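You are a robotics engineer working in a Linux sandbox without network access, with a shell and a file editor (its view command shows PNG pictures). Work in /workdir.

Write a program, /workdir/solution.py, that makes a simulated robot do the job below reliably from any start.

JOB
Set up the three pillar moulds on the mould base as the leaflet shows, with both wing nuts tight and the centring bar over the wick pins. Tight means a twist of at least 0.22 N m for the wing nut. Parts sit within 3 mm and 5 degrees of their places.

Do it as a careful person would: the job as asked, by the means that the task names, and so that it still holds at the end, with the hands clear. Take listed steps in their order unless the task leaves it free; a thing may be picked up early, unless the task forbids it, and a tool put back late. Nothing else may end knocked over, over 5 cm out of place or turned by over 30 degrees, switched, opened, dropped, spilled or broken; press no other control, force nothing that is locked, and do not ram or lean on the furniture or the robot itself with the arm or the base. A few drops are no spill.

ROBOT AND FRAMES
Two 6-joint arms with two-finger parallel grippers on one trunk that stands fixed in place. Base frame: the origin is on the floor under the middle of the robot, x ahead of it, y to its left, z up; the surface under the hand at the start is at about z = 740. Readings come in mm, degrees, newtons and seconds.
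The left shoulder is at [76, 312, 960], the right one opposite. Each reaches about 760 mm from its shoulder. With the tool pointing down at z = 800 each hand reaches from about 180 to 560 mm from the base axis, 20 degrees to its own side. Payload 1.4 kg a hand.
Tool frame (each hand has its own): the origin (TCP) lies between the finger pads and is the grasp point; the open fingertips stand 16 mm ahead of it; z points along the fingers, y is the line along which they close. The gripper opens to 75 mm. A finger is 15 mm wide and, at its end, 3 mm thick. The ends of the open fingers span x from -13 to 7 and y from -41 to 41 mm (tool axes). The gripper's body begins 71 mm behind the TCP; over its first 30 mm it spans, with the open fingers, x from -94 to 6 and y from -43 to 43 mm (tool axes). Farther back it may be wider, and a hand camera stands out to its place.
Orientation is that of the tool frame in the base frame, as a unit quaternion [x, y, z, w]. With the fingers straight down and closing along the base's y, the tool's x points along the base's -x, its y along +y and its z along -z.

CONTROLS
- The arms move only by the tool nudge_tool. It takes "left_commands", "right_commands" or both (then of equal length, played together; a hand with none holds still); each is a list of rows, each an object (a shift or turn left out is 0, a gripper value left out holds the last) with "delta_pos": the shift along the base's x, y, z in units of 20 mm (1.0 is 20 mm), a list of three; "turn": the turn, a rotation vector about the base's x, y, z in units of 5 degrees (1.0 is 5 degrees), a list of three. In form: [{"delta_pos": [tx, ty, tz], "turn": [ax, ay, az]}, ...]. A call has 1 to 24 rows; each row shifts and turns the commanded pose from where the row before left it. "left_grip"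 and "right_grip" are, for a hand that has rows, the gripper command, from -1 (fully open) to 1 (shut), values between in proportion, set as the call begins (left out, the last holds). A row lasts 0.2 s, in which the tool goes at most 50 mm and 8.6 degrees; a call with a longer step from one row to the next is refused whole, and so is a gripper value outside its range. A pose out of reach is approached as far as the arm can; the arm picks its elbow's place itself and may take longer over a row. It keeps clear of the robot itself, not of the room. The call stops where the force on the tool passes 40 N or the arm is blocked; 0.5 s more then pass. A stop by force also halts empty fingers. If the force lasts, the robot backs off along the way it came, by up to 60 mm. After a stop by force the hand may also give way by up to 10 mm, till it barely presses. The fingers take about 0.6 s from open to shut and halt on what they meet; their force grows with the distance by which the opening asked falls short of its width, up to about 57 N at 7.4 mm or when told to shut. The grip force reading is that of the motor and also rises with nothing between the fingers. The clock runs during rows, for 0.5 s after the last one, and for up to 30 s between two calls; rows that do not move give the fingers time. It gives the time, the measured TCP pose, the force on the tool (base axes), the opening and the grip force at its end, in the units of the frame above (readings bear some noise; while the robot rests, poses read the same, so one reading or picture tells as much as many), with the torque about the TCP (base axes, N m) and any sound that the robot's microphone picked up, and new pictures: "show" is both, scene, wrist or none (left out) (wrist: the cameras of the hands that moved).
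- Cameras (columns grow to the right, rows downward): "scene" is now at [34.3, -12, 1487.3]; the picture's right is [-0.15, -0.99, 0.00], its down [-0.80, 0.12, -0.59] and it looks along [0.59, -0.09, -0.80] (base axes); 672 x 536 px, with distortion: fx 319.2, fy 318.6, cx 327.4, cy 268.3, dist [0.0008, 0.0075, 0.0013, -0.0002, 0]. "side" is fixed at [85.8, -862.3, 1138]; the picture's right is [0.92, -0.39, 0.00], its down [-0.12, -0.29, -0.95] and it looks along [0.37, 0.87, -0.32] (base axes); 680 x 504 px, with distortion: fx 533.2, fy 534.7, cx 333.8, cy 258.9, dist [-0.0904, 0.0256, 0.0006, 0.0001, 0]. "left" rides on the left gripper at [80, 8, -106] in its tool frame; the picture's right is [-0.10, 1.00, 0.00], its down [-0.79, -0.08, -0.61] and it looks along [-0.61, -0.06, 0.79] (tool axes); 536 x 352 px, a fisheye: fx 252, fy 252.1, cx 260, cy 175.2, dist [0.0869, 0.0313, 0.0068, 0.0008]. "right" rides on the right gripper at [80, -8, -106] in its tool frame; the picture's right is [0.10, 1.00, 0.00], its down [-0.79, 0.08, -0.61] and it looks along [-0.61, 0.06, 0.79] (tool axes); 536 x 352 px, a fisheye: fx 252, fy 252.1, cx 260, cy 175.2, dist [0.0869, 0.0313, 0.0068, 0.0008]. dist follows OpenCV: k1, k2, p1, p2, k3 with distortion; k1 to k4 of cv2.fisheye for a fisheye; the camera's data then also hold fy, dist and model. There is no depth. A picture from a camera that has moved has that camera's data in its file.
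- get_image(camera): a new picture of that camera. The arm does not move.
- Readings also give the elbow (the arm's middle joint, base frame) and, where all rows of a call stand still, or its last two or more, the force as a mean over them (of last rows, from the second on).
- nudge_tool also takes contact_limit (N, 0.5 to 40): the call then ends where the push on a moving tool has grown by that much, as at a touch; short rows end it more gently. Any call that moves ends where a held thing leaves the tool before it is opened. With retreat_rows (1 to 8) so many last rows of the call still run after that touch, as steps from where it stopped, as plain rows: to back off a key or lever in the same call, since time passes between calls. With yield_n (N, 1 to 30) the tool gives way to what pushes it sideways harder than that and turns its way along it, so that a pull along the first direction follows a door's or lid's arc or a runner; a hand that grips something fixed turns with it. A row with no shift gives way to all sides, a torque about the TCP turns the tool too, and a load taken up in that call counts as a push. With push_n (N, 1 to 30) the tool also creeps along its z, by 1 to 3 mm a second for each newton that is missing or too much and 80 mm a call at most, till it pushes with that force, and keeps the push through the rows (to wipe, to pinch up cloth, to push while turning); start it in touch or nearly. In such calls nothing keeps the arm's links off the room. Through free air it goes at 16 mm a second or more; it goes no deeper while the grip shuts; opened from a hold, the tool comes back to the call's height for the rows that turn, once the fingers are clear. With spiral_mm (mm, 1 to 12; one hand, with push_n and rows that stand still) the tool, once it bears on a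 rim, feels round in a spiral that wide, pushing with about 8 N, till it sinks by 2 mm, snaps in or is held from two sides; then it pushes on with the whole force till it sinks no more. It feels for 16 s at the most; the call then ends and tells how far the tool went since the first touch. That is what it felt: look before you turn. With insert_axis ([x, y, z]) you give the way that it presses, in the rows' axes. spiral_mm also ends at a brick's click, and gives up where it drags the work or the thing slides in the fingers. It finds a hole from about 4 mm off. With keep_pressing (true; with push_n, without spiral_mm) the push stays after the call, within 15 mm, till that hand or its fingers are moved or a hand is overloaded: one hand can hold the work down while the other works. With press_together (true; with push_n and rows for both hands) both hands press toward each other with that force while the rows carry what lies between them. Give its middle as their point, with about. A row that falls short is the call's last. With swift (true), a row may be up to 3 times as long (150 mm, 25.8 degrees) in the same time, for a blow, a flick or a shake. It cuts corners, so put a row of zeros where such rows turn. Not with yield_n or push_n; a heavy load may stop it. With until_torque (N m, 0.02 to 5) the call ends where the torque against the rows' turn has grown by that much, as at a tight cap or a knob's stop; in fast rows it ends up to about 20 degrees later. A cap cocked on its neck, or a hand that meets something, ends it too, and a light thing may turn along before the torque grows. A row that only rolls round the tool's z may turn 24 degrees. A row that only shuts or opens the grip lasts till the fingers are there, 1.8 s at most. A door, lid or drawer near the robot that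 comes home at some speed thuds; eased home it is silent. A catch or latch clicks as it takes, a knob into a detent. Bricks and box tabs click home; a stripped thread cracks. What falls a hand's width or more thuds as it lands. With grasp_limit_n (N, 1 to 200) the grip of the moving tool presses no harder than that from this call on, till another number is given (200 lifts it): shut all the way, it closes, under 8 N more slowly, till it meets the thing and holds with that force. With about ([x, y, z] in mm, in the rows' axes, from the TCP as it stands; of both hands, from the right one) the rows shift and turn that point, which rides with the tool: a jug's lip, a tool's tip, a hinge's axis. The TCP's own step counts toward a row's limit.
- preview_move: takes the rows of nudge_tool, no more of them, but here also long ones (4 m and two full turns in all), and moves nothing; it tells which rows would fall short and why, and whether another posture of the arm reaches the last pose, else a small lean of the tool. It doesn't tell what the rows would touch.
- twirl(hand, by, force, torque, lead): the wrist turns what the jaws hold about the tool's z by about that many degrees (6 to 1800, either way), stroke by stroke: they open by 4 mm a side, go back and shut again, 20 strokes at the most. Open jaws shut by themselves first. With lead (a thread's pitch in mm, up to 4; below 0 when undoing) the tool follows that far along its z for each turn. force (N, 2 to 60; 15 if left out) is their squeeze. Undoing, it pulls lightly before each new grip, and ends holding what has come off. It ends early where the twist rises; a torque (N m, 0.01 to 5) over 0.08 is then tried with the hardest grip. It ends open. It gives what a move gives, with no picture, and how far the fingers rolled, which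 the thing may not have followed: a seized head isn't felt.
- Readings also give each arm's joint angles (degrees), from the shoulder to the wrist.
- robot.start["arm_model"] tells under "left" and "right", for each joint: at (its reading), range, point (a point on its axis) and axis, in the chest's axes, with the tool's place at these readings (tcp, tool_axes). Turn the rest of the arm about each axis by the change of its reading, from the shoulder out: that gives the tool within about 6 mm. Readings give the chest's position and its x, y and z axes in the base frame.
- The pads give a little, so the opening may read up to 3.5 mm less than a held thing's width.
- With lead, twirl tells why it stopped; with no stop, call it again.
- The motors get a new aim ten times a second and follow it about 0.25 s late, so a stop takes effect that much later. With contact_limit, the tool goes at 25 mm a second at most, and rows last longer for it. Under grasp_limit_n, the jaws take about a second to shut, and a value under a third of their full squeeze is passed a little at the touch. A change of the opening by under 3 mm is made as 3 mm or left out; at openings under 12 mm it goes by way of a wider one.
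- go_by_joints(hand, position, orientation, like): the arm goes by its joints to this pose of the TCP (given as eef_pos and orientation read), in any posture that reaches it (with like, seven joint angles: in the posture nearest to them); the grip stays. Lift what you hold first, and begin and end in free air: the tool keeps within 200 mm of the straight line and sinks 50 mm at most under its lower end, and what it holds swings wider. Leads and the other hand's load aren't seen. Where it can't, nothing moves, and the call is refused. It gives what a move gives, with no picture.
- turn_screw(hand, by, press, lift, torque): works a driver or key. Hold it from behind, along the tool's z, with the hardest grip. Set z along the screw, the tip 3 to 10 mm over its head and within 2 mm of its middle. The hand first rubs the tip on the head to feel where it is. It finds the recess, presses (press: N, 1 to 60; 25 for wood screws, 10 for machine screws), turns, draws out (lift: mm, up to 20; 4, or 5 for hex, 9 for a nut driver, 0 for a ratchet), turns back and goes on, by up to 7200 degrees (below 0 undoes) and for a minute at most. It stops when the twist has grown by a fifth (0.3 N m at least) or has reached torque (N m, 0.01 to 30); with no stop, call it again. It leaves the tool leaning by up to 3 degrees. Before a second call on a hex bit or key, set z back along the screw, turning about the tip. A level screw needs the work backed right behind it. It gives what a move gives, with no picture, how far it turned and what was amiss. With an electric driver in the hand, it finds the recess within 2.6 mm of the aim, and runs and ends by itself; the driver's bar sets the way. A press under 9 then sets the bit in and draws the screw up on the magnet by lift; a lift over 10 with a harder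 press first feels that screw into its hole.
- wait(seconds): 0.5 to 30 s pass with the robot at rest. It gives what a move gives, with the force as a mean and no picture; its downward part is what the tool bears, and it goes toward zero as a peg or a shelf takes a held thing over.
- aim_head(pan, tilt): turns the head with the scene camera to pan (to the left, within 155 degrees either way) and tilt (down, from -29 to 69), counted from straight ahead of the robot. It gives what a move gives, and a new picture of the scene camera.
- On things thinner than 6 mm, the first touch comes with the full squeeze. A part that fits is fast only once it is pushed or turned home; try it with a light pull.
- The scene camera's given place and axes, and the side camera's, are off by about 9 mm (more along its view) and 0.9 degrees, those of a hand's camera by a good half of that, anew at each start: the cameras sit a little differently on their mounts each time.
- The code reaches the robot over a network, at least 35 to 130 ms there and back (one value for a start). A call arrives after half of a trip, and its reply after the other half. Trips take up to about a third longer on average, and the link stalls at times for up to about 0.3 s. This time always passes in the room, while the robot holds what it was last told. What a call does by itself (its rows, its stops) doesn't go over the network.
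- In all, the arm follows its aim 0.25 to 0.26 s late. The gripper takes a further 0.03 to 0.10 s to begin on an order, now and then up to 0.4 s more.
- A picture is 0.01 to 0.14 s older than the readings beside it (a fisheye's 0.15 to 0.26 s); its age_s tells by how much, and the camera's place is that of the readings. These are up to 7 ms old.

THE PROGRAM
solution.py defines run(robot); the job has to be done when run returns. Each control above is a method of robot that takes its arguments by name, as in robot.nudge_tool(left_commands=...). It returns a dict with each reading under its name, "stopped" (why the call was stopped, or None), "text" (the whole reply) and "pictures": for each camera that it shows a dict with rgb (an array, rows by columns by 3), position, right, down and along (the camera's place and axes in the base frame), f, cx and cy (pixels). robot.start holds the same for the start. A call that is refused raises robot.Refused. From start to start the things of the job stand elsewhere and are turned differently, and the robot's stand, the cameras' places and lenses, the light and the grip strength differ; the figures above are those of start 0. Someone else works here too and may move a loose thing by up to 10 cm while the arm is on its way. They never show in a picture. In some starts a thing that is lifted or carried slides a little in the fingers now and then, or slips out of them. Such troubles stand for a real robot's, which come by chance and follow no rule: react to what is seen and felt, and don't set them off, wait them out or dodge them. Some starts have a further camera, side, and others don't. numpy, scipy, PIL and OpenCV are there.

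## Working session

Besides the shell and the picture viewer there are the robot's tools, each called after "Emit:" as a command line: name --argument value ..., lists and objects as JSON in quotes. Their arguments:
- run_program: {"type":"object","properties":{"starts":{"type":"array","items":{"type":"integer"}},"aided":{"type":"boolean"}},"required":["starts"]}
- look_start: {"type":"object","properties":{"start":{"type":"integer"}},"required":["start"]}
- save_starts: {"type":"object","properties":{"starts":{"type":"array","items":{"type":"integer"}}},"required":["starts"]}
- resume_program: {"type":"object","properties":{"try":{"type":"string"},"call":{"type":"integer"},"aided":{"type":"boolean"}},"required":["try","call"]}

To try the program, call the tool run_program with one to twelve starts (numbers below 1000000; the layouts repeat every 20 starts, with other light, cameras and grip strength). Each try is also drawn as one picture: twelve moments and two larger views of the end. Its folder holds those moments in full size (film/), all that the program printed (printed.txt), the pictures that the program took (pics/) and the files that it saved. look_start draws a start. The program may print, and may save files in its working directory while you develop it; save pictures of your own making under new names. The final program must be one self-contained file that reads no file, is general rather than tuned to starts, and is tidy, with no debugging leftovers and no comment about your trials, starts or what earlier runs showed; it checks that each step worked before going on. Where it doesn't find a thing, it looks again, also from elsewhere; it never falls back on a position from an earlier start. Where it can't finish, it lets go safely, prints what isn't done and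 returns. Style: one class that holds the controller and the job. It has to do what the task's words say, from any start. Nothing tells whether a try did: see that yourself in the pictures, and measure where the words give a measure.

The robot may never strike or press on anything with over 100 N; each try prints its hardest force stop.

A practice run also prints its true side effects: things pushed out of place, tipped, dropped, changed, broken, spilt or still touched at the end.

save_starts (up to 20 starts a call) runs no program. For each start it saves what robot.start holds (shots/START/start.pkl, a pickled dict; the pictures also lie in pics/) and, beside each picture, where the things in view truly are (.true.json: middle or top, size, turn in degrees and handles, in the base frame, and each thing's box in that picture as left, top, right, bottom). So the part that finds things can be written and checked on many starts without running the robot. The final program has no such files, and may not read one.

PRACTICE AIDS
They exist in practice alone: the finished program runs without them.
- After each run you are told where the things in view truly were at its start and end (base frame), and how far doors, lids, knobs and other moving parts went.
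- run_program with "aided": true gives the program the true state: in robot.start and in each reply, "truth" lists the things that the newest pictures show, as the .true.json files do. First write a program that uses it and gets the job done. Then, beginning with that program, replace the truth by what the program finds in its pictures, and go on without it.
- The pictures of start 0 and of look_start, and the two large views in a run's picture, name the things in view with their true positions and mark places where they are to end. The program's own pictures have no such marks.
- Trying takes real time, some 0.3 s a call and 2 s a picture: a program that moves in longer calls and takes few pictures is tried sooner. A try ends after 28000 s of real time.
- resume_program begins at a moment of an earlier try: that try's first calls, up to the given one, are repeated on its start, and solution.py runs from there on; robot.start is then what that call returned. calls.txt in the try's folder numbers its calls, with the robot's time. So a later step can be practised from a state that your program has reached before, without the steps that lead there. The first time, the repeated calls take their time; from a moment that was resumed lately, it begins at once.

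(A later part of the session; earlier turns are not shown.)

View /workdir/v/a.png

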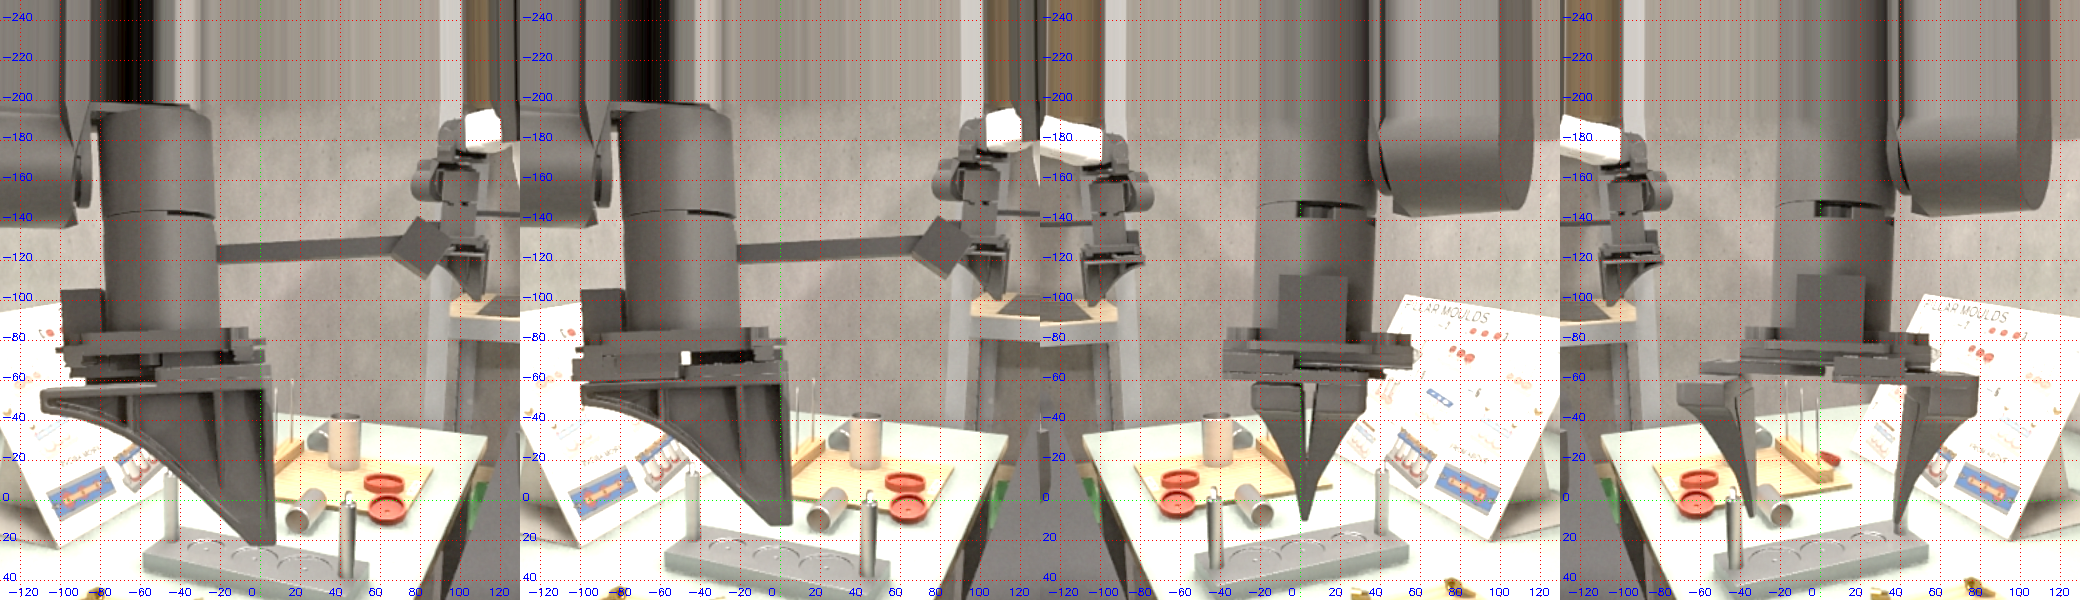

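```bash
cd /workdir; ls -la; wc -l *.py; cat vis.py
```

```text
total 188
drwxr-xr-x  7 agent agent  4096 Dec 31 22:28 .
drwxr-xr-x 22 root  root   4096 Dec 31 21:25 ..
-rw-r--r--  1 agent agent 21301 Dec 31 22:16 003_start18.pkl
-rw-r--r--  1 agent agent 21301 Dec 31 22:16 003_start5.pkl
-rw-r--r--  1 agent agent 13562 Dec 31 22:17 G.pkl
-rw-r--r--  1 agent agent  2370 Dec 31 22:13 cam.py
-rw-r--r--  1 agent agent  3592 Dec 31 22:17 dev.py
-rw-r--r--  1 agent agent 30780 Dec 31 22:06 layouts.txt
-rw-r--r--  1 agent agent  3343 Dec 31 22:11 lib0.py
-rw-r--r--  1 agent agent   815 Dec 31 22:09 mont.py
drwxr-xr-x  2 agent agent  4096 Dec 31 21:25 pics
drwxr-xr-x  8 agent agent  4096 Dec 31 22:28 runs
drwxr-xr-x 22 agent agent  4096 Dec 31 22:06 shots
-rw-r--r--  1 agent agent  3688 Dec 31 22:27 solution.py
drwxr-xr-x  3 agent agent  4096 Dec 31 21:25 start0
-rw-r--r--  1 agent agent   926 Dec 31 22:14 t1.py
-rw-r--r--  1 agent agent  1022 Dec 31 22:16 t2.py
-rw-r--r--  1 agent agent   540 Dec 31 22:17 t3.py
-rw-r--r--  1 agent agent  2206 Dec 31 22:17 t4.py
-rw-r--r--  1 agent agent  1766 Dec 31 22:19 t5.py
-rw-r--r--  1 agent agent   283 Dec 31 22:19 t6.py
-rw-r--r--  1 agent agent   793 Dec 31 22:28 t7.py
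-rw-r--r--  1 agent agent   528 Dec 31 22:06 t_list.py
drwxr-xr-x  2 agent agent  4096 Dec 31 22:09 v
-rw-r--r--  1 agent agent 11814 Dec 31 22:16 vis.py
   41 cam.py
   66 dev.py
   64 lib0.py
   20 mont.py
   74 solution.py
   22 t1.py
   22 t2.py
   12 t3.py
   34 t4.py
   29 t5.py
    7 t6.py
   16 t7.py
   12 t_list.py
  281 vis.py
  700 total
from types import SimpleNamespace as Bag

import cv2
import numpy as np
from scipy.spatial import ConvexHull
from scipy.spatial.transform import Rotation

X, Y, Z = np.eye(3)


def unit(v):
    v = np.asarray(v, float)
    return v / (np.linalg.norm(v, axis=-1, keepdims=True) + 1e-12)


def turn(v):
    """Rotation matrix of a rotation vector in degrees."""
    return cv2.Rodrigues(np.radians(np.asarray(v, float)))[0]


def turn_of(R):
    return Rotation.from_matrix(R).as_rotvec(degrees=True)


def frame(p=(0, 0, 0), R=None):
    T = np.eye(4)
    T[:3, 3] = p
    if R is not None:
        T[:3, :3] = R
    return T


def inv(T):
    return frame(-T[:3, 3] @ T[:3, :3], T[:3, :3].T)


def put(T, P):
    return np.asarray(P, float) @ T[:3, :3].T + T[:3, 3]


def moved(T, d):
    """T shifted by d[:3] and turned by d[3:] about its own origin, in outer axes."""
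    return frame(T[:3, 3] + d[:3], turn(d[3:]) @ T[:3, :3])


def gap(A, B):
    """The d with moved(B, d) == A."""
    return np.r_[A[:3, 3] - B[:3, 3], turn_of(A[:3, :3] @ B[:3, :3].T)]


def solid(points, sign=1, style='step', pitch=3.0):
    """A convex body (sign 1) or cavity (sign -1) with sample points along its edges."""
    points = np.asarray(points, float)
    hull = ConvexHull(points)
    normals = hull.equations[:, :3]
    rows = []
    for i, face in enumerate(hull.simplices):
        for k, j in enumerate(hull.neighbors[i]):
            if j > i and normals[i] @ normals[j] < .99999:
                a, b = points[np.delete(face, k)]
                length = np.linalg.norm(b - a)
                n = max(1, round(length / pitch))
                rows += [np.r_[a + (b - a) * (s + .5) / n, (b - a) / length, normals[i], normals[j], length / n]
                         for s in range(n)]
    return Bag(sign=sign, style=style, planes=np.unique(hull.equations.round(5), axis=0), edges=np.array(rows),
               points=points[hull.vertices], centre=points.mean(0),
               reach=np.linalg.norm(points - points.mean(0), axis=1).max())


def ring(r, z, x=0., n=None):
    a = np.linspace(0, 2 * np.pi, n or (48 if r > 12 else 24 if r > 3 else 16), endpoint=False)
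    r = r / np.cos(a[1] / 2) ** .7
    return np.c_[x + r * np.cos(a), r * np.sin(a), z + 0 * a]


def rod(r, z0, z1, x=0., r1=None, **more):
    low = ring(r, z0, x)
    return solid(np.r_[low, ring(r1 or r, z1, x, len(low))], **more)


def box(xs, ys, zs, **more):
    return solid([(x, y, z) for x in xs for y in ys for z in zs], **more)


def depth_in(solids, P, D, start=.15, end=None):
    """How much material the rays P + t D pass for t from start to end."""
    total = np.zeros(len(P))
    end = np.full(len(P), 1e4) if end is None else end
    for s in solids:
        w = s.centre - P
        near = np.flatnonzero((w * w).sum(1) - (w * D).sum(1) ** 2 < s.reach ** 2)
        if len(near):
            rate = D[near] @ s.planes[:, :3].T
            t = -(P[near] @ s.planes[:, :3].T + s.planes[:, 3]) / np.where(abs(rate) < 1e-9, 1e-9, rate)
            t0 = np.maximum(np.where(rate <= -1e-9, t, -1e9).max(1), start)
            t1 = np.minimum(np.where(rate > -1e-9, t, 1e9).min(1), end[near])
            total[near] += s.sign * np.maximum(t1 - t0, 0)
    return total


def make_view(pic):
    rgb = pic['rgb']
    axes = Rotation.from_matrix(np.array([pic['right'], pic['down'], pic['along']], float).T).as_matrix()
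    v = Bag(rgb=rgb, T=frame(pic['position'], axes), f=np.array([pic['f'], pic.get('fy', pic['f'])]),
            c=np.array([pic['cx'], pic['cy']]), k=np.array(pic.get('dist', np.zeros(5)), float),
            fish=pic.get('model') == 'fisheye', size=np.array(rgb.shape[1::-1]))
    smooth = cv2.GaussianBlur(rgb.astype(np.float32), (0, 0), .6)
    r, g, b = np.moveaxis(smooth, 2, 0)
    level = np.percentile(g, 80)
    v.smooth, v.level = smooth, level
    v.lab = np.dstack([(r + g + b) / 3, 1.6 * (r - g), 1.1 * ((r + g) / 2 - b)]) * np.float32(180 / level)
    v.free = np.ones(rgb.shape[:2], np.uint8)
    if v.fish:
        dark = ((smooth.max(2) < .48 * level) & (np.ptp(smooth, axis=2) < .12 * level)).astype(np.uint8)
        _, labels = cv2.connectedComponents(cv2.morphologyEx(dark, cv2.MORPH_OPEN, np.ones((3, 3))))
        hand = np.isin(labels, np.setdiff1d(labels[-70:, 180:340], [0])).astype(np.uint8)
        v.hand = hand
        v.free = 1 - cv2.dilate(hand, np.ones((7, 7)))
    return v


def lens(v, C):
    """Pixels of points given in the camera's frame."""
    k = v.k
    if v.fish:
        r = np.hypot(C[..., 0], C[..., 1]) + 1e-9
        t = np.minimum(np.arctan2(r, C[..., 2]), 1.6)
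        m = t * np.polyval([k[3], k[2], k[1], k[0], 1], t * t) / r
        return C[..., :2] * m[..., None] * v.f + v.c
    x, y = np.moveaxis(np.clip(C[..., :2] / np.maximum(C[..., 2:], 1), -2, 2), -1, 0)
    rr = x * x + y * y
    m = np.polyval([k[4], k[1], k[0], 1], rr)
    return np.stack([x * m + 2 * k[2] * x * y + k[3] * (rr + 2 * x * x),
                     y * m + 2 * k[3] * x * y + k[2] * (rr + 2 * y * y)], -1) * v.f + v.c


def pixel(v, P):
    return lens(v, put(inv(v.T), P))


def ray(v, uv):
    uv = np.asarray(uv, float)
    w = (uv - v.c) / v.f
    for _ in range(40):
        r = np.linalg.norm(w, axis=-1, keepdims=True) + 1e-9
        C = np.concatenate([w * np.sin(r) / r, np.cos(r)] if v.fish else [w, r * 0 + 1], -1)
        w = w + .5 * (uv - lens(v, C * 100)) / v.f
    return unit(C) @ v.T[:3, :3].T


def at_height(v, uv, z):
    d = ray(v, uv)
    return v.T[:3, 3] + d * ((z - v.T[2, 3]) / np.minimum(d[..., 2], -.05))[..., None]


def sample(image, uv):
    flat = uv.reshape(-1, 2).astype(np.float32)
    flat = np.r_[flat, np.zeros((-len(flat) % 512, 2), np.float32)].reshape(-1, 512, 2)
    out = cv2.remap(image, flat, None, cv2.INTER_LINEAR, borderMode=cv2.BORDER_REPLICATE)
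    return out.reshape((-1,) + image.shape[2:])[:uv.size // 2].reshape(uv.shape[:-1] + image.shape[2:])


def outline(v, shape, T, others=()):
    """The edge points of a shape at T that the view should show."""
    eye = put(inv(T), v.T[:3, 3])
    parts = []
    for i, s in enumerate(shape):
        if s.style:
            e = s.edges
            d = eye - e[:, :3]
            limb = (d * e[:, 6:9]).sum(1) * (d * e[:, 9:12]).sum(1) < 0
            sharp = (e[:, 6:9] * e[:, 9:12]).sum(1) < .8
            keep = sharp | (limb & (s.sign > 0))
            if s.style != 'step':
                keep = (e[:, 2] > s.points[:, 2].max() - .01)
            parts.append(np.c_[e[keep], np.full(keep.sum(), s.style == 'line'), np.full(keep.sum(), i)])
    e = np.concatenate(parts)
    P = put(T, e[:, :3])
    uv = pixel(v, P)
    along = pixel(v, P + .1 * e[:, 3:6] @ T[:3, :3].T) - uv
    ok = ((uv > 3) & (uv < v.size - 4)).all(1)
    ok[ok] = v.free[tuple(uv[ok, ::-1].round().astype(int).T)] > 0
    for body, at in [(shape, T), *others]:
        Q = put(inv(at), P[ok])
        D = put(inv(at), v.T[:3, 3]) - Q
        ok[ok] = depth_in(body, Q, unit(D), end=np.linalg.norm(D, axis=1)) < .3
    e, uv, along = e[ok], uv[ok], along[ok]
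    return Bag(P=e[:, :3], tangent=e[:, 3:6], uv=uv, normal=unit(along[:, ::-1] * [1, -1]), line=e[:, 13] > 0,
               part=e[:, 14].astype(int), span=np.minimum(np.linalg.norm(along, axis=1) * 10 * e[:, 12], 6))


def profiles(v, o, reach, image=None):
    """Edge strength across each outline point, every half pixel."""
    s = np.arange(-2 * reach - 3, 2 * reach + 3.1) / 2
    along = o.normal[:, ::-1] * [1, -1]
    uv = o.uv[:, None, None] + o.normal[:, None, None] * s[:, None, None] + along[:, None, None] * np.c_[[-1, 0, 1]]
    I = sample(v.lab if image is None else image, uv).mean(2)
    if image is not None:
        return s[3:-3], I[:, 4:-2] - I[:, 2:-4]
    step = np.linalg.norm(I[:, 4:-2] - I[:, 2:-4], axis=2)
    dip = np.maximum(np.minimum(I[:, 6:, 0], I[:, :-6, 0]) - I[:, 3:-3, 0], 0)
    dip = np.where(dip > 0, (I[:, 6:, 0] + I[:, :-6, 0]) / 2 - I[:, 3:-3, 0], 0)
    return s[3:-3], np.where(o.line[:, None], dip, step)


def match(v, o, reach):
    """The nearest clear edge across each outline point: its offset in pixels and its weight."""
    s, g = profiles(v, o, reach)
    mid, before, after = g[:, 1:-1], g[:, :-2], g[:, 2:]
    worth = (mid >= before) * (mid > after) * mid / (mid + 12) * np.exp(-(s[1:-1] / reach) ** 2)
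    i = np.arange(len(g)), worth.argmax(1)
    offset = s[1:-1][i[1]] + .25 * (after[i] - before[i]) / np.maximum(2 * mid[i] - before[i] - after[i], 1e-3)
    weight = (worth[i] > 0) * mid[i] ** 2 / (mid[i] ** 2 + 36)
    return np.clip(offset, -reach, reach), weight


def fit(views, shape, T, spread, others=(), reaches=(5, 3, 2, 2), prior=None):
    """Move the shape till its edges lie on those in the views; spread is how far (mm, degrees) it may be off."""
    prior = T if prior is None else prior
    stiff = np.diag(1 / np.array(spread, float) ** 2) if np.ndim(spread) == 1 else np.linalg.inv(spread)
    info, score, seen = stiff, 0., 0.
    for reach in reaches:
        marks = []
        for v in views:
            o = outline(v, shape, T, others)
            if len(o.P) > 5:
                offset, weight = match(v, o, reach)
                marks.append((v, o, o.uv + o.normal * offset[:, None], weight * o.span))
        if not marks:
            return Bag(T=T, score=0., seen=0., info=stiff)

        def misses(T):
            return np.concatenate([((pixel(v, put(T, o.P)) - aim) * o.normal).sum(1) for v, o, aim, _ in marks])
        weight = np.concatenate([m[3] for m in marks])
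        r = misses(T)
        A = np.array([(misses(moved(T, d)) - r) * 20 for d in np.eye(6) / 20]).T
        d = np.zeros(6)
        for soft in (reach / 2, reach / 3, reach / 4, reach / 5):
            w = .5 * weight / (1 + ((r + A @ d) / soft) ** 2)
            info = A.T @ (A * w[:, None]) + stiff
            d = -np.linalg.solve(info, A.T @ (w * r) + stiff @ gap(T, prior))
        T = moved(T, d)
        seen = sum(m[1].span.sum() for m in marks)
        score = weight @ np.exp(-(r + A @ d) ** 2) / seen
    return Bag(T=T, score=score, seen=seen, info=info)


def grain(v, blur):
    """Edge direction as a doubled-angle vector that saturates with contrast."""
    if not hasattr(v, 'grain'):
        gx, gy = (cv2.Sobel(v.lab, -1, *d) / 8 for d in ((1, 0), (0, 1)))
        v.grain = np.dstack([(gx * gx - gy * gy).sum(2), 2 * (gx * gy).sum(2)])
        v.grain *= (v.free / ((gx * gx + gy * gy).sum(2) + 30))[..., None]
    return cv2.GaussianBlur(v.grain, (0, 0), blur)


def slide(v, shape, T, reach, others=(), turns=(0,), scales=(1,)):
    """Search shifts of the outline within reach pixels; gives the pose that fits best."""
    o = outline(v, shape, T, others)
    if len(o.P) < 6:
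        return T
    field = grain(v, 1.2)
    eye = v.T[:3, 3]
    middle = put(T, o.P).mean(0)
    sight = unit(middle - eye)
    across = unit(np.cross(sight, v.T[:3, 1]))
    plane = np.array([across, np.cross(sight, across)]) * np.linalg.norm(middle - eye) / v.f[0]
    steps = np.arange(-reach, reach + .1, 1.5)
    steps = np.stack(np.meshgrid(steps, steps), -1).reshape(-1, 2)
    double = np.c_[o.normal[:, 0] ** 2 - o.normal[:, 1] ** 2, 2 * o.normal.prod(1)] * o.span[:, None]
    best = []
    for angle in turns:
        for scale in scales:
            S = frame(middle + (middle - eye) * (scale - 1), turn(sight * angle)) @ frame(-middle) @ T
            P = put(S, o.P)
            uv = pixel(v, P)
            slope = np.array([pixel(v, P + d) - uv for d in plane])
            votes = np.einsum('snk,nk->s', sample(field, uv + np.tensordot(steps, slope, 1)), double)
            votes *= 1 - .15 * (steps ** 2).sum(1) / reach ** 2
            best.append((votes.max(), frame(steps[votes.argmax()] @ plane) @ S))
    return max(best, key=lambda b: b[0])[1]
```

```bash
cd /workdir; cat lib0.py; cat dev.py; cat t2.py; cat t4.py
```

```text
import numpy as np, cv2, pickle
from scipy.spatial.transform import Rotation as Rot
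DOWN=np.array([[-1.,0,0],[0,1,0],[0,0,-1]])
def rz(d): return Rot.from_euler('z',d,degrees=True).as_matrix()
def ry(d): return Rot.from_euler('y',d,degrees=True).as_matrix()
def rx(d): return Rot.from_euler('x',d,degrees=True).as_matrix()
def rotv(v): return cv2.Rodrigues(np.radians(np.asarray(v,float)))[0]
def vec(R): return Rot.from_matrix(R).as_rotvec(degrees=True)
J=[0,1,3,4,5,6]
class Kin:
    def __init__(s,st,h):
        m=st['arm_model'][h]; c=np.array(st['chest position']); A=np.array(st['chest axes']).T
        s.q0=np.array(m['at'])[J]; s.lim=np.array(m['range'])[J]
        s.pt=np.array(m['point'])[J]@A.T+c; s.ax=np.array(m['axis'])[J]@A.T
        s.ax/=np.linalg.norm(s.ax,axis=1)[:,None]
        s.p=A@m['tcp']+c; s.R=Rot.from_matrix(A@np.array(m['tool_axes']).T).as_matrix()
    def fk(s,q,jac=False):
        R=np.eye(3); t=np.zeros(3); P=[];X=[]
        for i in range(6):
            P.append(R@s.pt[i]+t); X.append(R@s.ax[i])
            Q=rotv(s.ax[i]*(q[i]-s.q0[i]))
            t=t+R@(s.pt[i]-Q@s.pt[i]); R=R@Q
        p=R@s.p+t
        if not jac: return p,R@s.R
        X=np.array(X);P=np.array(P)
        return p,R@s.R,np.vstack([np.cross(X,p-P).T*np.pi/180,X.T]),P
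    def ik(s,p,R,q=None,margin=1):
        q=np.array(s.q0 if q is None else q,float)
        for i in range(60):
            p1,R1,Jm,_=s.fk(q,True)
            e=np.r_[p-p1,vec(R@R1.T)*3]; Jm[3:]*=3
            if np.abs(e).max()<.02: return q
            d=np.linalg.solve(Jm.T@Jm+.02*np.eye(6),Jm.T@e)
            q=np.clip(q+d*min(1,25/np.abs(d).max()),s.lim[:,0]+margin,s.lim[:,1]-margin)
        return None
class B:
    def __init__(s,robot):
        s.r=robot; s.last=robot.start; s.log=[('start',{},robot.start)]
        if 'arm_model' in robot.start: s.k={h:Kin(robot.start,h) for h in('left','right')}
        s.cmd={h:s.pose(h) for h in('left','right')}
    def pose(s,h): return np.array(s.last[h+'_eef_pos']),Rot.from_quat(s.last[h+'_orientation']).as_matrix()
    def q(s,h): return np.array(s.last[h+'_joint angles'])[J]
    def call(s,name,**k):
        s.last=getattr(s.r,name)(**k); 
        s.log.append((name,k,s.last,dict(s.cmd)))
        return s.last
    def rel(s,h,dp,rv=(0,0,0),step=40,n=None,hold=0,**k):
        dp=np.array(dp,float); rv=np.array(rv,float)
        n=n or max(1,int(np.ceil(max(np.linalg.norm(dp)/step,np.linalg.norm(rv)/8))))
        rows=[{'delta_pos':list(map(float,dp/n/20)),'turn':list(map(float,rv/n/5))}]*n+[{}]*hold
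        s.cmd[h]=(s.cmd[h][0]+dp,rotv(rv)@s.cmd[h][1])
        while rows:
            s.call('nudge_tool',**{h+'_commands':rows[:24]},**k); rows=rows[24:]
        return s.last
    def go(s,h,p,R,quiet=False,**k):
        p0,R0=s.cmd[h]
        s.rel(h,np.array(p)-p0,vec(R@R0.T),**k)
        p1,R1=s.pose(h)
        if not quiet: print(h,'t',s.last['time'],'goal',np.round(p),'err',np.round(p1-p,1),np.round(vec(R1@R.T),1),s.last['stopped'],s.last[h+'_force'],s.last[h+'_joint angles'])
    def grip(s,h,mm,**k):
        return s.call('nudge_tool',**{h+'_commands':[{}],h+'_grip':float(np.clip(1-mm/37.5,-1,1))},**k)
    def pic(s,c):
        r=s.r.get_image(camera=c); s.log.append(('get_image',{'camera':c},r,s.last)); return r
    def save(s): pickle.dump(s.log,open('log.pkl','wb'))
from vis import *
import pickle
def log(run): return pickle.load(open(f'runs/{run}/log.pkl','rb'))
def pics(run):
    L=log(run); out=[]
    for e in L:
        if e[0]=='get_image':
            v=make_view(e[2]['pictures'][e[1]['camera']]); v.name=e[1]['camera']; v.read=e[3]; v.truth=e[2].get('truth'); out.append(v)
    return L[0][2],out
def grid(ims,cols,out='v/a.png'):
    h=max(i.shape[0] for i in ims);w=max(i.shape[1] for i in ims)
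    W=np.zeros((h*((len(ims)+cols-1)//cols),w*cols,3),np.uint8)
    for k,i in enumerate(ims): W[(k//cols)*h:(k//cols)*h+i.shape[0],(k%cols)*w:(k%cols)*w+i.shape[1]]=i
    cv2.imwrite(out,W[...,::-1])
def draw(v,items,s=1,crop=None,text='',flip=None,size=None):
    """items: (shape,T,others)"""
    os_=[outline(v,*it) for it in items]
    x0,y0,x1,y1=0,0,*v.size
    if crop is not None:
        uv=np.concatenate([o.uv for o in os_]) if crop is True else None
        if crop is True and len(uv):
            c=(uv.min(0)+uv.max(0))/2; h=max(np.ptp(uv,axis=0))/2+12
        elif crop is True: c,h=v.c,100
        else: c,h=np.array(crop[:2]),crop[2]
        x0,y0,x1,y1=c[0]-h,c[1]-h,c[0]+h,c[1]+h; s=(size or 320)/(2*h)
    M=np.array([[s,0,-x0*s],[0,s,-y0*s]],float)
    im=cv2.warpAffine(v.rgb,M,(int(round((x1-x0)*s)),int(round((y1-y0)*s))),flags=cv2.INTER_CUBIC)
    cols=[(0,255,0),(255,255,0),(0,255,255),(255,0,255)]
    for k,o in enumerate(os_):
        for u in ((o.uv-[x0,y0])*s).round().astype(int):
            if 0<=u[1]<im.shape[0] and 0<=u[0]<im.shape[1]: im[u[1]:u[1]+1+(s>2),u[0]:u[0]+1+(s>2)]=cols[k%4]
    if v.fish if flip is None else flip: im=im[::-1,::-1].copy()
    cv2.putText(im,text,(3,14),0,.45,(255,255,0),1)
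    return im
from scipy.spatial import cKDTree
def tune(fn,par,groups,spread,its=4,reach=3,others=None,ps=2.0,quiet=False):
    """groups: list of [views,T]; tunes par (dict) and poses"""
    keys=list(par)
    for it in range(its):
        S=fn(**par); dS=[]
        for k in keys:
            S2=fn(**{**par,k:par[k]+1e-3}); dS.append([(cKDTree(np.c_[s.edges[:,:3],abs(s.edges[:,3:6])]),s.edges[:,:3]) for s in S2])
        H=np.eye(len(keys))/ps**2; g=np.zeros(len(keys)); sc=[]
        for gi,G in enumerate(groups):
            ot=others[gi] if others else ()
            f=fit(G[0],S,G[1],spread,others=ot,reaches=(reach,2)); G[1]=T=f.T; sc.append(f.score)
            As=[];rs=[];ws=[]
            for v in G[0]:
                o=outline(v,S,T,ot)
                if len(o.P)<6: continue
                off,w=match(v,o,reach if it<its-1 else 2)
                cols=[((pixel(v,put(moved(T,d),o.P))-o.uv)*o.normal).sum(1)*20 for d in np.eye(6)/20]
                for D in dS:
                    P2=o.P.copy()
                    for i in np.unique(o.part):
                        m=o.part==i; dist,j=D[i][0].query(np.c_[o.P[m],abs(o.tangent[m])]); P2[m]=np.where(dist[:,None]<.02,D[i][1][j],o.P[m])
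                    cols.append(((pixel(v,put(T,P2))-o.uv)*o.normal).sum(1)*1e3)
                As.append(np.array(cols).T); rs.append(-off); ws.append(w*o.span/(1+(off/(1.5 if it<its-2 else .7))**2))
            if not As: continue
            A=np.concatenate(As);r=np.concatenate(rs);w=np.concatenate(ws)
            M=A.T@(A*w[:,None]); b=A.T@(w*r); M[:6,:6]+=np.diag(1/np.array(spread,float)**2)
            K=np.linalg.solve(M[:6,:6],M[:6,6:]); H+=M[6:,6:]-M[6:,:6]@K; g+=b[6:]-K.T@b[:6]
        d=-np.linalg.solve(H,g)
        par={k:par[k]+x for k,x in zip(keys,d)}
        if not quiet or it==its-1: print('%.3f'%np.mean(sc),{k:round(float(x),2) for k,x in par.items()})
    return par
from dev import *
from scipy.optimize import least_squares
import time
def base(H=18,px=107,pr=9,sh=100,sr=4,top=116,c=1.0,rz=17.2,hz=16,hr=2.7,L=120,W=42):
    S=[box((-L,L),(-W,W),(0,H))]
    for x,r in ((60,28.5),(0,24.5),(-60,20.5)):
        S+=[rod(r+c,hz,H,x,sign=-1,style=None),rod(r+c,rz-.001,rz,x,sign=0,style='line'),rod(hr,6,hz,x,sign=-1,style='top')]
    for x in(-px,px): S+=[rod(pr,H,sh,x),rod(sr,sh,top,x)]
    return S
if __name__=='__main__':
  S=base()
  for run,c,yaw in (('003_start18',(412,-57,740),168),('003_start5',(396,-34,740),171)):
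    st,V=pics(run); T0=frame(c,turn(Z*yaw)); ims=[]; out=[]
    t=time.time()
    for v in V[:-1]:
        T=slide(v,S,T0,24,turns=(-3,0,3),scales=(.93,.97,1.02))
        f=fit([v],S,T,[20]*3+[5]*3,reaches=(6,5,3,2,2))
        out.append((f.T,f.score,f.info))
        ims.append(draw(v,[(S,f.T)],crop=True,text='%.2f'%f.score,size=270))
    print(time.time()-t, np.round([o[1] for o in out],2))
    pickle.dump(out,open(run+'.pkl','wb'))
  grid(ims[::2][:18],6)
from dev import *
from lib0 import Kin,J
from scipy.optimize import least_squares
np.set_printoptions(precision=2,suppress=True,linewidth=150)
G=pickle.load(open('G.pkl','rb')); k0=0
for run,c,yaw in (('003_start18',(412,-57,740),168),('003_start5',(396,-34,740),171)):
    st,V=pics(run); V=V[:-1]; Ts=G[k0:k0+len(V)]; k0+=len(V)
    T0=frame(c,turn(Z*yaw))
    K={h:Kin(st,h) for h in('left','right')}
    D=[]; prev={h:K[h].q0 for h in K}; sg={}
    for v,T in zip(V,Ts):
        h=v.name; q=np.array(v.read[h+'_joint angles'])[J]
        if np.abs(q-prev[h]).max()<1: continue
        s=np.sign(q-prev[h]); prev[h]=q
        Tr=frame(v.read[h+'_eef_pos'],Rotation.from_quat(v.read[h+'_orientation']).as_matrix())
        p,R,Jm,P=K[h].fk(q,True)
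        # gravity torque, masses at joint points and gripper
        ms=[(.6,(P[1]+P[2])/2,2),(.7,P[2],2),(.5,(P[2]+P[3])/2,3),(.4,P[3],3),(.4,P[4],4),(.4,P[5],5),(.7,p+R@[-35,0,-85],6)]
        tau=np.array([sum(np.cross(x-P[i],[0,0,-9.8*m])@Jm[3:,i] for m,x,l in ms if l>i)/1000 for i in range(6)])
        D.append((h,q,s,tau,v.T,inv(T)@v.T,Tr,Jm))
    for name,use in (('mount',(0,0,0,0)),('off',(1,0,0,0)),('off+sag',(1,1,0,0)),('off+sag+play',(1,1,1,0)),('off+sag+play+gplay',(1,1,1,1))):
        def res(x):
            B=moved(T0,np.r_[x[0],x[1],0,0,0,x[2]]); out=[]
            for h,q,s,tau,Tc,rel,Tr,Jm in D:
                y=x[3:33] if h=='right' else x[33:63]
                dq=use[0]*y[6:12]+use[1]*y[12:18]*tau+use[2]*y[18:24]*s+use[3]*y[24:30]*np.tanh(tau/.05)
                Tt=frame(*K[h].fk(q+dq))@inv(frame(*K[h].fk(q)))@Tc@frame(y[:3],turn(y[3:6]))
                e=gap(B@rel@frame([0,0,200]),Tt@frame([0,0,200])); out.append(e*[1,1,1,4,4,4])
            return np.r_[np.ravel(out),x[:3]*[2,2,2],x[3:]*.1]
        s=least_squares(res,np.zeros(63)); e=s.fun[:len(D)*6].reshape(-1,6)/[1,1,1,4,4,4]
        print(run,name,'rms',e.std(0),'base',s.x[:3])
        if name in('off','off+sag+play+gplay'):
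            for y in (s.x[3:33],s.x[33:63]): print('   mount',y[:6],'off',y[6:12],*(['\n     sag',y[12:18],'play',y[18:24],'g',y[24:]] if use[3] else []))
    print('raw',np.array([gap(T0@d[5]@inv(d[4])@d[6],d[6]) for d in D[::5]]))
```

```bash
cd /workdir; head -c 7000 layouts.txt; ls start0/pics; ls shots/0 shots/0/pics
```

```text
== start 0 ['left', 'right', 'scene', 'side']
  black bag          [140.0, 815.0, 949.0] None yaw None tilt None None
  centring bar       [410.0, -443.0, 764.0] [152.0, 16.0, 12.0] yaw -1.0 tilt 0 [758.0, 770.0]
  clamp board        [410.0, -345.0, 749.0] [220.0, 260.0, 18.0] yaw -90.0 tilt 0 [740.0, 758.0]
  clamp plate        [410.0, -371.0, 761.0] [236.0, 56.0, 6.0] yaw 0.0 tilt 0 [758.0, 764.0]
  large mould tube   [408.0, 257.0, 789.0] [49.0, 49.0, 80.0] yaw -85.0 tilt 0 [749.0, 829.0]
  large seal         [328.0, 187.0, 755.0] [57.0, 57.0, 13.0] yaw 122.0 tilt 0 [749.0, 762.0]
  medium mould tube  [470.0, 360.0, 761.0] [41.0, 41.0, 80.0] yaw -179.0 tilt 90 [740.0, 781.0]
  medium seal        [301.0, 93.0, 755.0] [49.0, 49.0, 13.0] yaw -111.0 tilt 22 [737.0, 773.0]
  mould base         [400.0, -120.0, 798.0] [240.0, 84.0, 116.0] yaw -178.0 tilt 0 [740.0, 856.0]
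  small mould tube   [396.0, 46.0, 757.0] [33.0, 33.0, 80.0] yaw -2.0 tilt 90 [733.0, 780.0]
  small seal         [549.0, 208.0, 753.0] [41.0, 41.0, 13.0] yaw -70.0 tilt 19 [738.0, 768.0]
  wick pin           [501.0, 135.0, 814.0] [4.0, 4.0, 126.0] yaw -90.0 tilt 1 [751.0, 877.0]
  wick pin           [501.0, 274.0, 814.0] [4.0, 4.0, 126.0] yaw -90.0 tilt 1 [751.0, 877.0]
  wick pin           [502.0, 204.0, 814.0] [4.0, 4.0, 126.0] yaw -90.0 tilt 1 [751.0, 877.0]
  wing nut           [423.0, -222.0, 748.0] [39.0, 15.0, 20.0] yaw 66.0 tilt 92 [735.0, 761.0]
  wing nut           [521.0, -255.0, 755.0] [39.0, 15.0, 20.0] yaw 103.0 tilt 116 [744.0, 766.0]
== start 1 ['left', 'right', 'scene', 'side']
  black bag          [140.0, 766.0, 949.0] None yaw None tilt None None
  centring bar       [390.0, -549.0, 746.0] [152.0, 16.0, 12.0] yaw -169.0 tilt 0 [740.0, 752.0]
  clamp board        [410.0, -395.0, 749.0] [220.0, 260.0, 18.0] yaw -90.0 tilt 0 [740.0, 758.0]
  clamp plate        [410.0, -421.0, 761.0] [236.0, 56.0, 6.0] yaw 0.0 tilt 0 [758.0, 764.0]
  large mould tube   [474.0, 181.0, 789.0] [49.0, 49.0, 80.0] yaw 33.0 tilt 0 [749.0, 829.0]
  large seal         [311.0, 246.0, 755.0] [57.0, 57.0, 13.0] yaw 29.0 tilt 0 [749.0, 762.0]
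  medium mould tube  [381.0, 174.0, 789.0] [41.0, 41.0, 80.0] yaw 97.0 tilt 0 [749.0, 829.0]
  medium seal        [338.0, 63.0, 755.0] [49.0, 49.0, 13.0] yaw 87.0 tilt 0 [749.0, 762.0]
  mould base         [382.0, -100.0, 798.0] [240.0, 84.0, 116.0] yaw 148.0 tilt 0 [740.0, 856.0]
  small mould tube   [485.0, 94.0, 789.0] [33.0, 33.0, 80.0] yaw -42.0 tilt 0 [749.0, 829.0]
  small seal         [303.0, 169.0, 753.0] [41.0, 41.0, 13.0] yaw 103.0 tilt 19 [739.0, 766.0]
  wick pin           [530.0, 248.0, 814.0] [4.0, 4.0, 126.0] yaw -87.0 tilt 1 [751.0, 877.0]
  wick pin           [534.0, 178.0, 814.0] [4.0, 4.0, 126.0] yaw -87.0 tilt 1 [751.0, 877.0]
  wick pin           [537.0, 109.0, 814.0] [4.0, 4.0, 126.0] yaw -87.0 tilt 1 [751.0, 877.0]
  wing nut           [311.0, -320.0, 755.0] [39.0, 15.0, 20.0] yaw 90.0 tilt 116 [744.0, 766.0]
  wing nut           [401.0, -361.0, 755.0] [39.0, 15.0, 20.0] yaw -157.0 tilt 116 [744.0, 766.0]
== start 2 ['left', 'right', 'scene', 'side']
  black bag          [190.0, 766.0, 949.0] None yaw None tilt None None
  candle pack        [-90.0, 660.0, 989.0] [80.0, 75.0, 17.0] yaw 1.0 tilt 0 [981.0, 998.0]
  centring bar       [463.0, -561.0, 751.0] [152.0, 16.0, 12.0] yaw 87.0 tilt 4 [740.0, 762.0]
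  clamp plate        [463.0, -415.0, 761.0] [236.0, 56.0, 6.0] yaw 1.0 tilt 0 [758.0, 764.0]
  large mould tube   [528.0, 168.0, 789.0] [49.0, 49.0, 80.0] yaw -113.0 tilt 0 [749.0, 829.0]
  large seal         [417.0, 268.0, 755.0] [57.0, 57.0, 13.0] yaw 134.0 tilt 0 [749.0, 762.0]
  medium mould tube  [526.0, 252.0, 789.0] [41.0, 41.0, 80.0] yaw -80.0 tilt 0 [749.0, 829.0]
  medium seal        [486.0, 59.0, 755.0] [49.0, 49.0, 13.0] yaw 59.0 tilt 0 [749.0, 762.0]
  mould base         [405.0, -63.0, 798.0] [240.0, 84.0, 116.0] yaw 175.0 tilt 0 [740.0, 856.0]
  small mould tube   [410.0, 168.0, 789.0] [33.0, 33.0, 80.0] yaw 95.0 tilt 0 [749.0, 829.0]
  small seal         [604.0, 41.0, 753.0] [41.0, 41.0, 13.0] yaw 16.0 tilt 20 [738.0, 768.0]
  wick pin           [562.0, 82.0, 814.0] [4.0, 4.0, 126.0] yaw -97.0 tilt 1 [751.0, 877.0]
  wick pin           [571.0, 151.0, 814.0] [4.0, 4.0, 126.0] yaw -97.0 tilt 1 [751.0, 877.0]
  wick pin           [579.0, 220.0, 814.0] [4.0, 4.0, 126.0] yaw -97.0 tilt 1 [751.0, 877.0]
  wing nut           [405.0, -272.0, 749.0] [39.0, 15.0, 20.0] yaw 4.0 tilt 80 [740.0, 758.0]
  wing nut           [538.0, -348.0, 755.0] [39.0, 15.0, 20.0] yaw -99.0 tilt 116 [744.0, 766.0]
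== start 3 ['left', 'right', 'scene', 'side']
  black bag          [240.0, 716.0, 949.0] None yaw None tilt None None
  candle pack        [-40.0, 610.0, 989.0] [80.0, 75.0, 17.0] yaw 1.0 tilt 0 [981.0, 998.0]
  centring bar       [516.0, -635.0, 746.0] [152.0, 16.0, 12.0] yaw 30.0 tilt 0 [740.0, 752.0]
  clamp plate        [510.0, -471.0, 761.0] [236.0, 56.0, 6.0] yaw 0.0 tilt 0 [758.0, 764.0]
  large mould tube   [571.0, 123.0, 789.0] [49.0, 49.0, 80.0] yaw 7.0 tilt 0 [749.0, 829.0]
  large seal         [387.0, 195.0, 755.0] [57.0, 57.0, 13.0] yaw -50.0 tilt 0 [749.0, 762.0]
  medium mould tube  [553.0, 270.0, 761.0] [41.0, 41.0, 80.0] yaw -3.0 tilt 90 [731.0, 790.0]
  medium seal        [478.0, 5.0, 755.0] [49.0, 49.0, 13.0] yaw -159.0 tilt 0 [749.0, 762.0]
  mould base         [484.0, -177.0, 798.0] [240.0, 84.0, 116.0] yaw 148.0 tilt 0 [740.0, 856.0]
  small mould tube   [481.0, 79.0, 789.0] [33.0, 33.0, 80.0] yaw -6.0 tilt 0 [749.0, 829.0]
  small seal         [423.0, 101.0, 755.0] [41.0, 41.0, 13.0] yaw -7.0 tilt 0 [749.0, 762.0]
  wick pin           [607.0, 179.0, 814.0] [4.0, 4.0, 126.0] yaw -86.0 tilt 1 [751.0, 877.0]
  wick pin           [612.0, 109.0, 814.0] [4.0, 4.0, 126.0] yaw -86.0 tilt 1 [751.0, 877.0]
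  wick pin           [616.0, 40.0, 814.0] [4.0, 4.0, 126.0] yaw -86.0 tilt 1 [751.0, 877.0]
  wing nut           [396.0, -319.0, 746.0] [39.0, 15.0, 20.0] yaw -158.0 tilt 116 [735.0, 757.0]
  wing nut           [456.0, -396.0, 755.0] [39.0, 15.0, 20.0] yaw 33.0 tilt 116 [744.0, 766.0]
== start 4 ['left', 'right', 'scene', 'side']
  black bag          [140.0, 766.0, 949.0] None yaw None tilt None None
  centring bar       [357.0, -512.0, 753.0] [152.0, 16.0, 12.0] yaw 20.0 tilt 13 [740.0, 767.0]
  clamp board        [410.0, -395.0, 749.0] [220.0, 260.0, 18.0] yaw -90.0 tilt 0 [740.0, 758.0]
  clamp plate        [410.0, -421.0, 761.0] [236.0, 56.0, 6.0] yaw 0.0 tilt 0 [758.0, 764.0]
  large mould tube   [405.0, 136.0, 789.0] [49.0, 49.0, 80.0] yaw -8.0 tilt 0 [749.0, 829.0]
  large seal         [351.0, 247.0, 755.0] [57.0, 57.0, 13.0] yaw 37.0 tilt 0 [749.0, 762.0]
  medium mould tube  [453.0, 256.0, 789.0] [41.0, 41.0, 80.0] yaw -176.0 tilt 0 [749.0, 829.0]
  medium seal        [274.0, 54.0, 752.0] [49.0, 49.0, 13.0] yaw 109.0 tilt 14 [738.0, 766.0]
  mould base         [435.0, -111.0, 798.0] [240.0, 84.0, 116.0] yaw 39.0 tilt 0 [740.0, 856.0]
  s000_left.json
000_left.png
000_right.json
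000_right.png
000_scene.json
000_scene.png
000_side.json
000_side.png
shots/0:
pics
start.pkl

shots/0/pics:
000_left.json
000_left.png
000_left.true.json
000_right.json
000_right.png
000_right.true.json
000_scene.json
000_scene.png
000_scene.true.json
000_side.json
000_side.png
000_side.true.json
```

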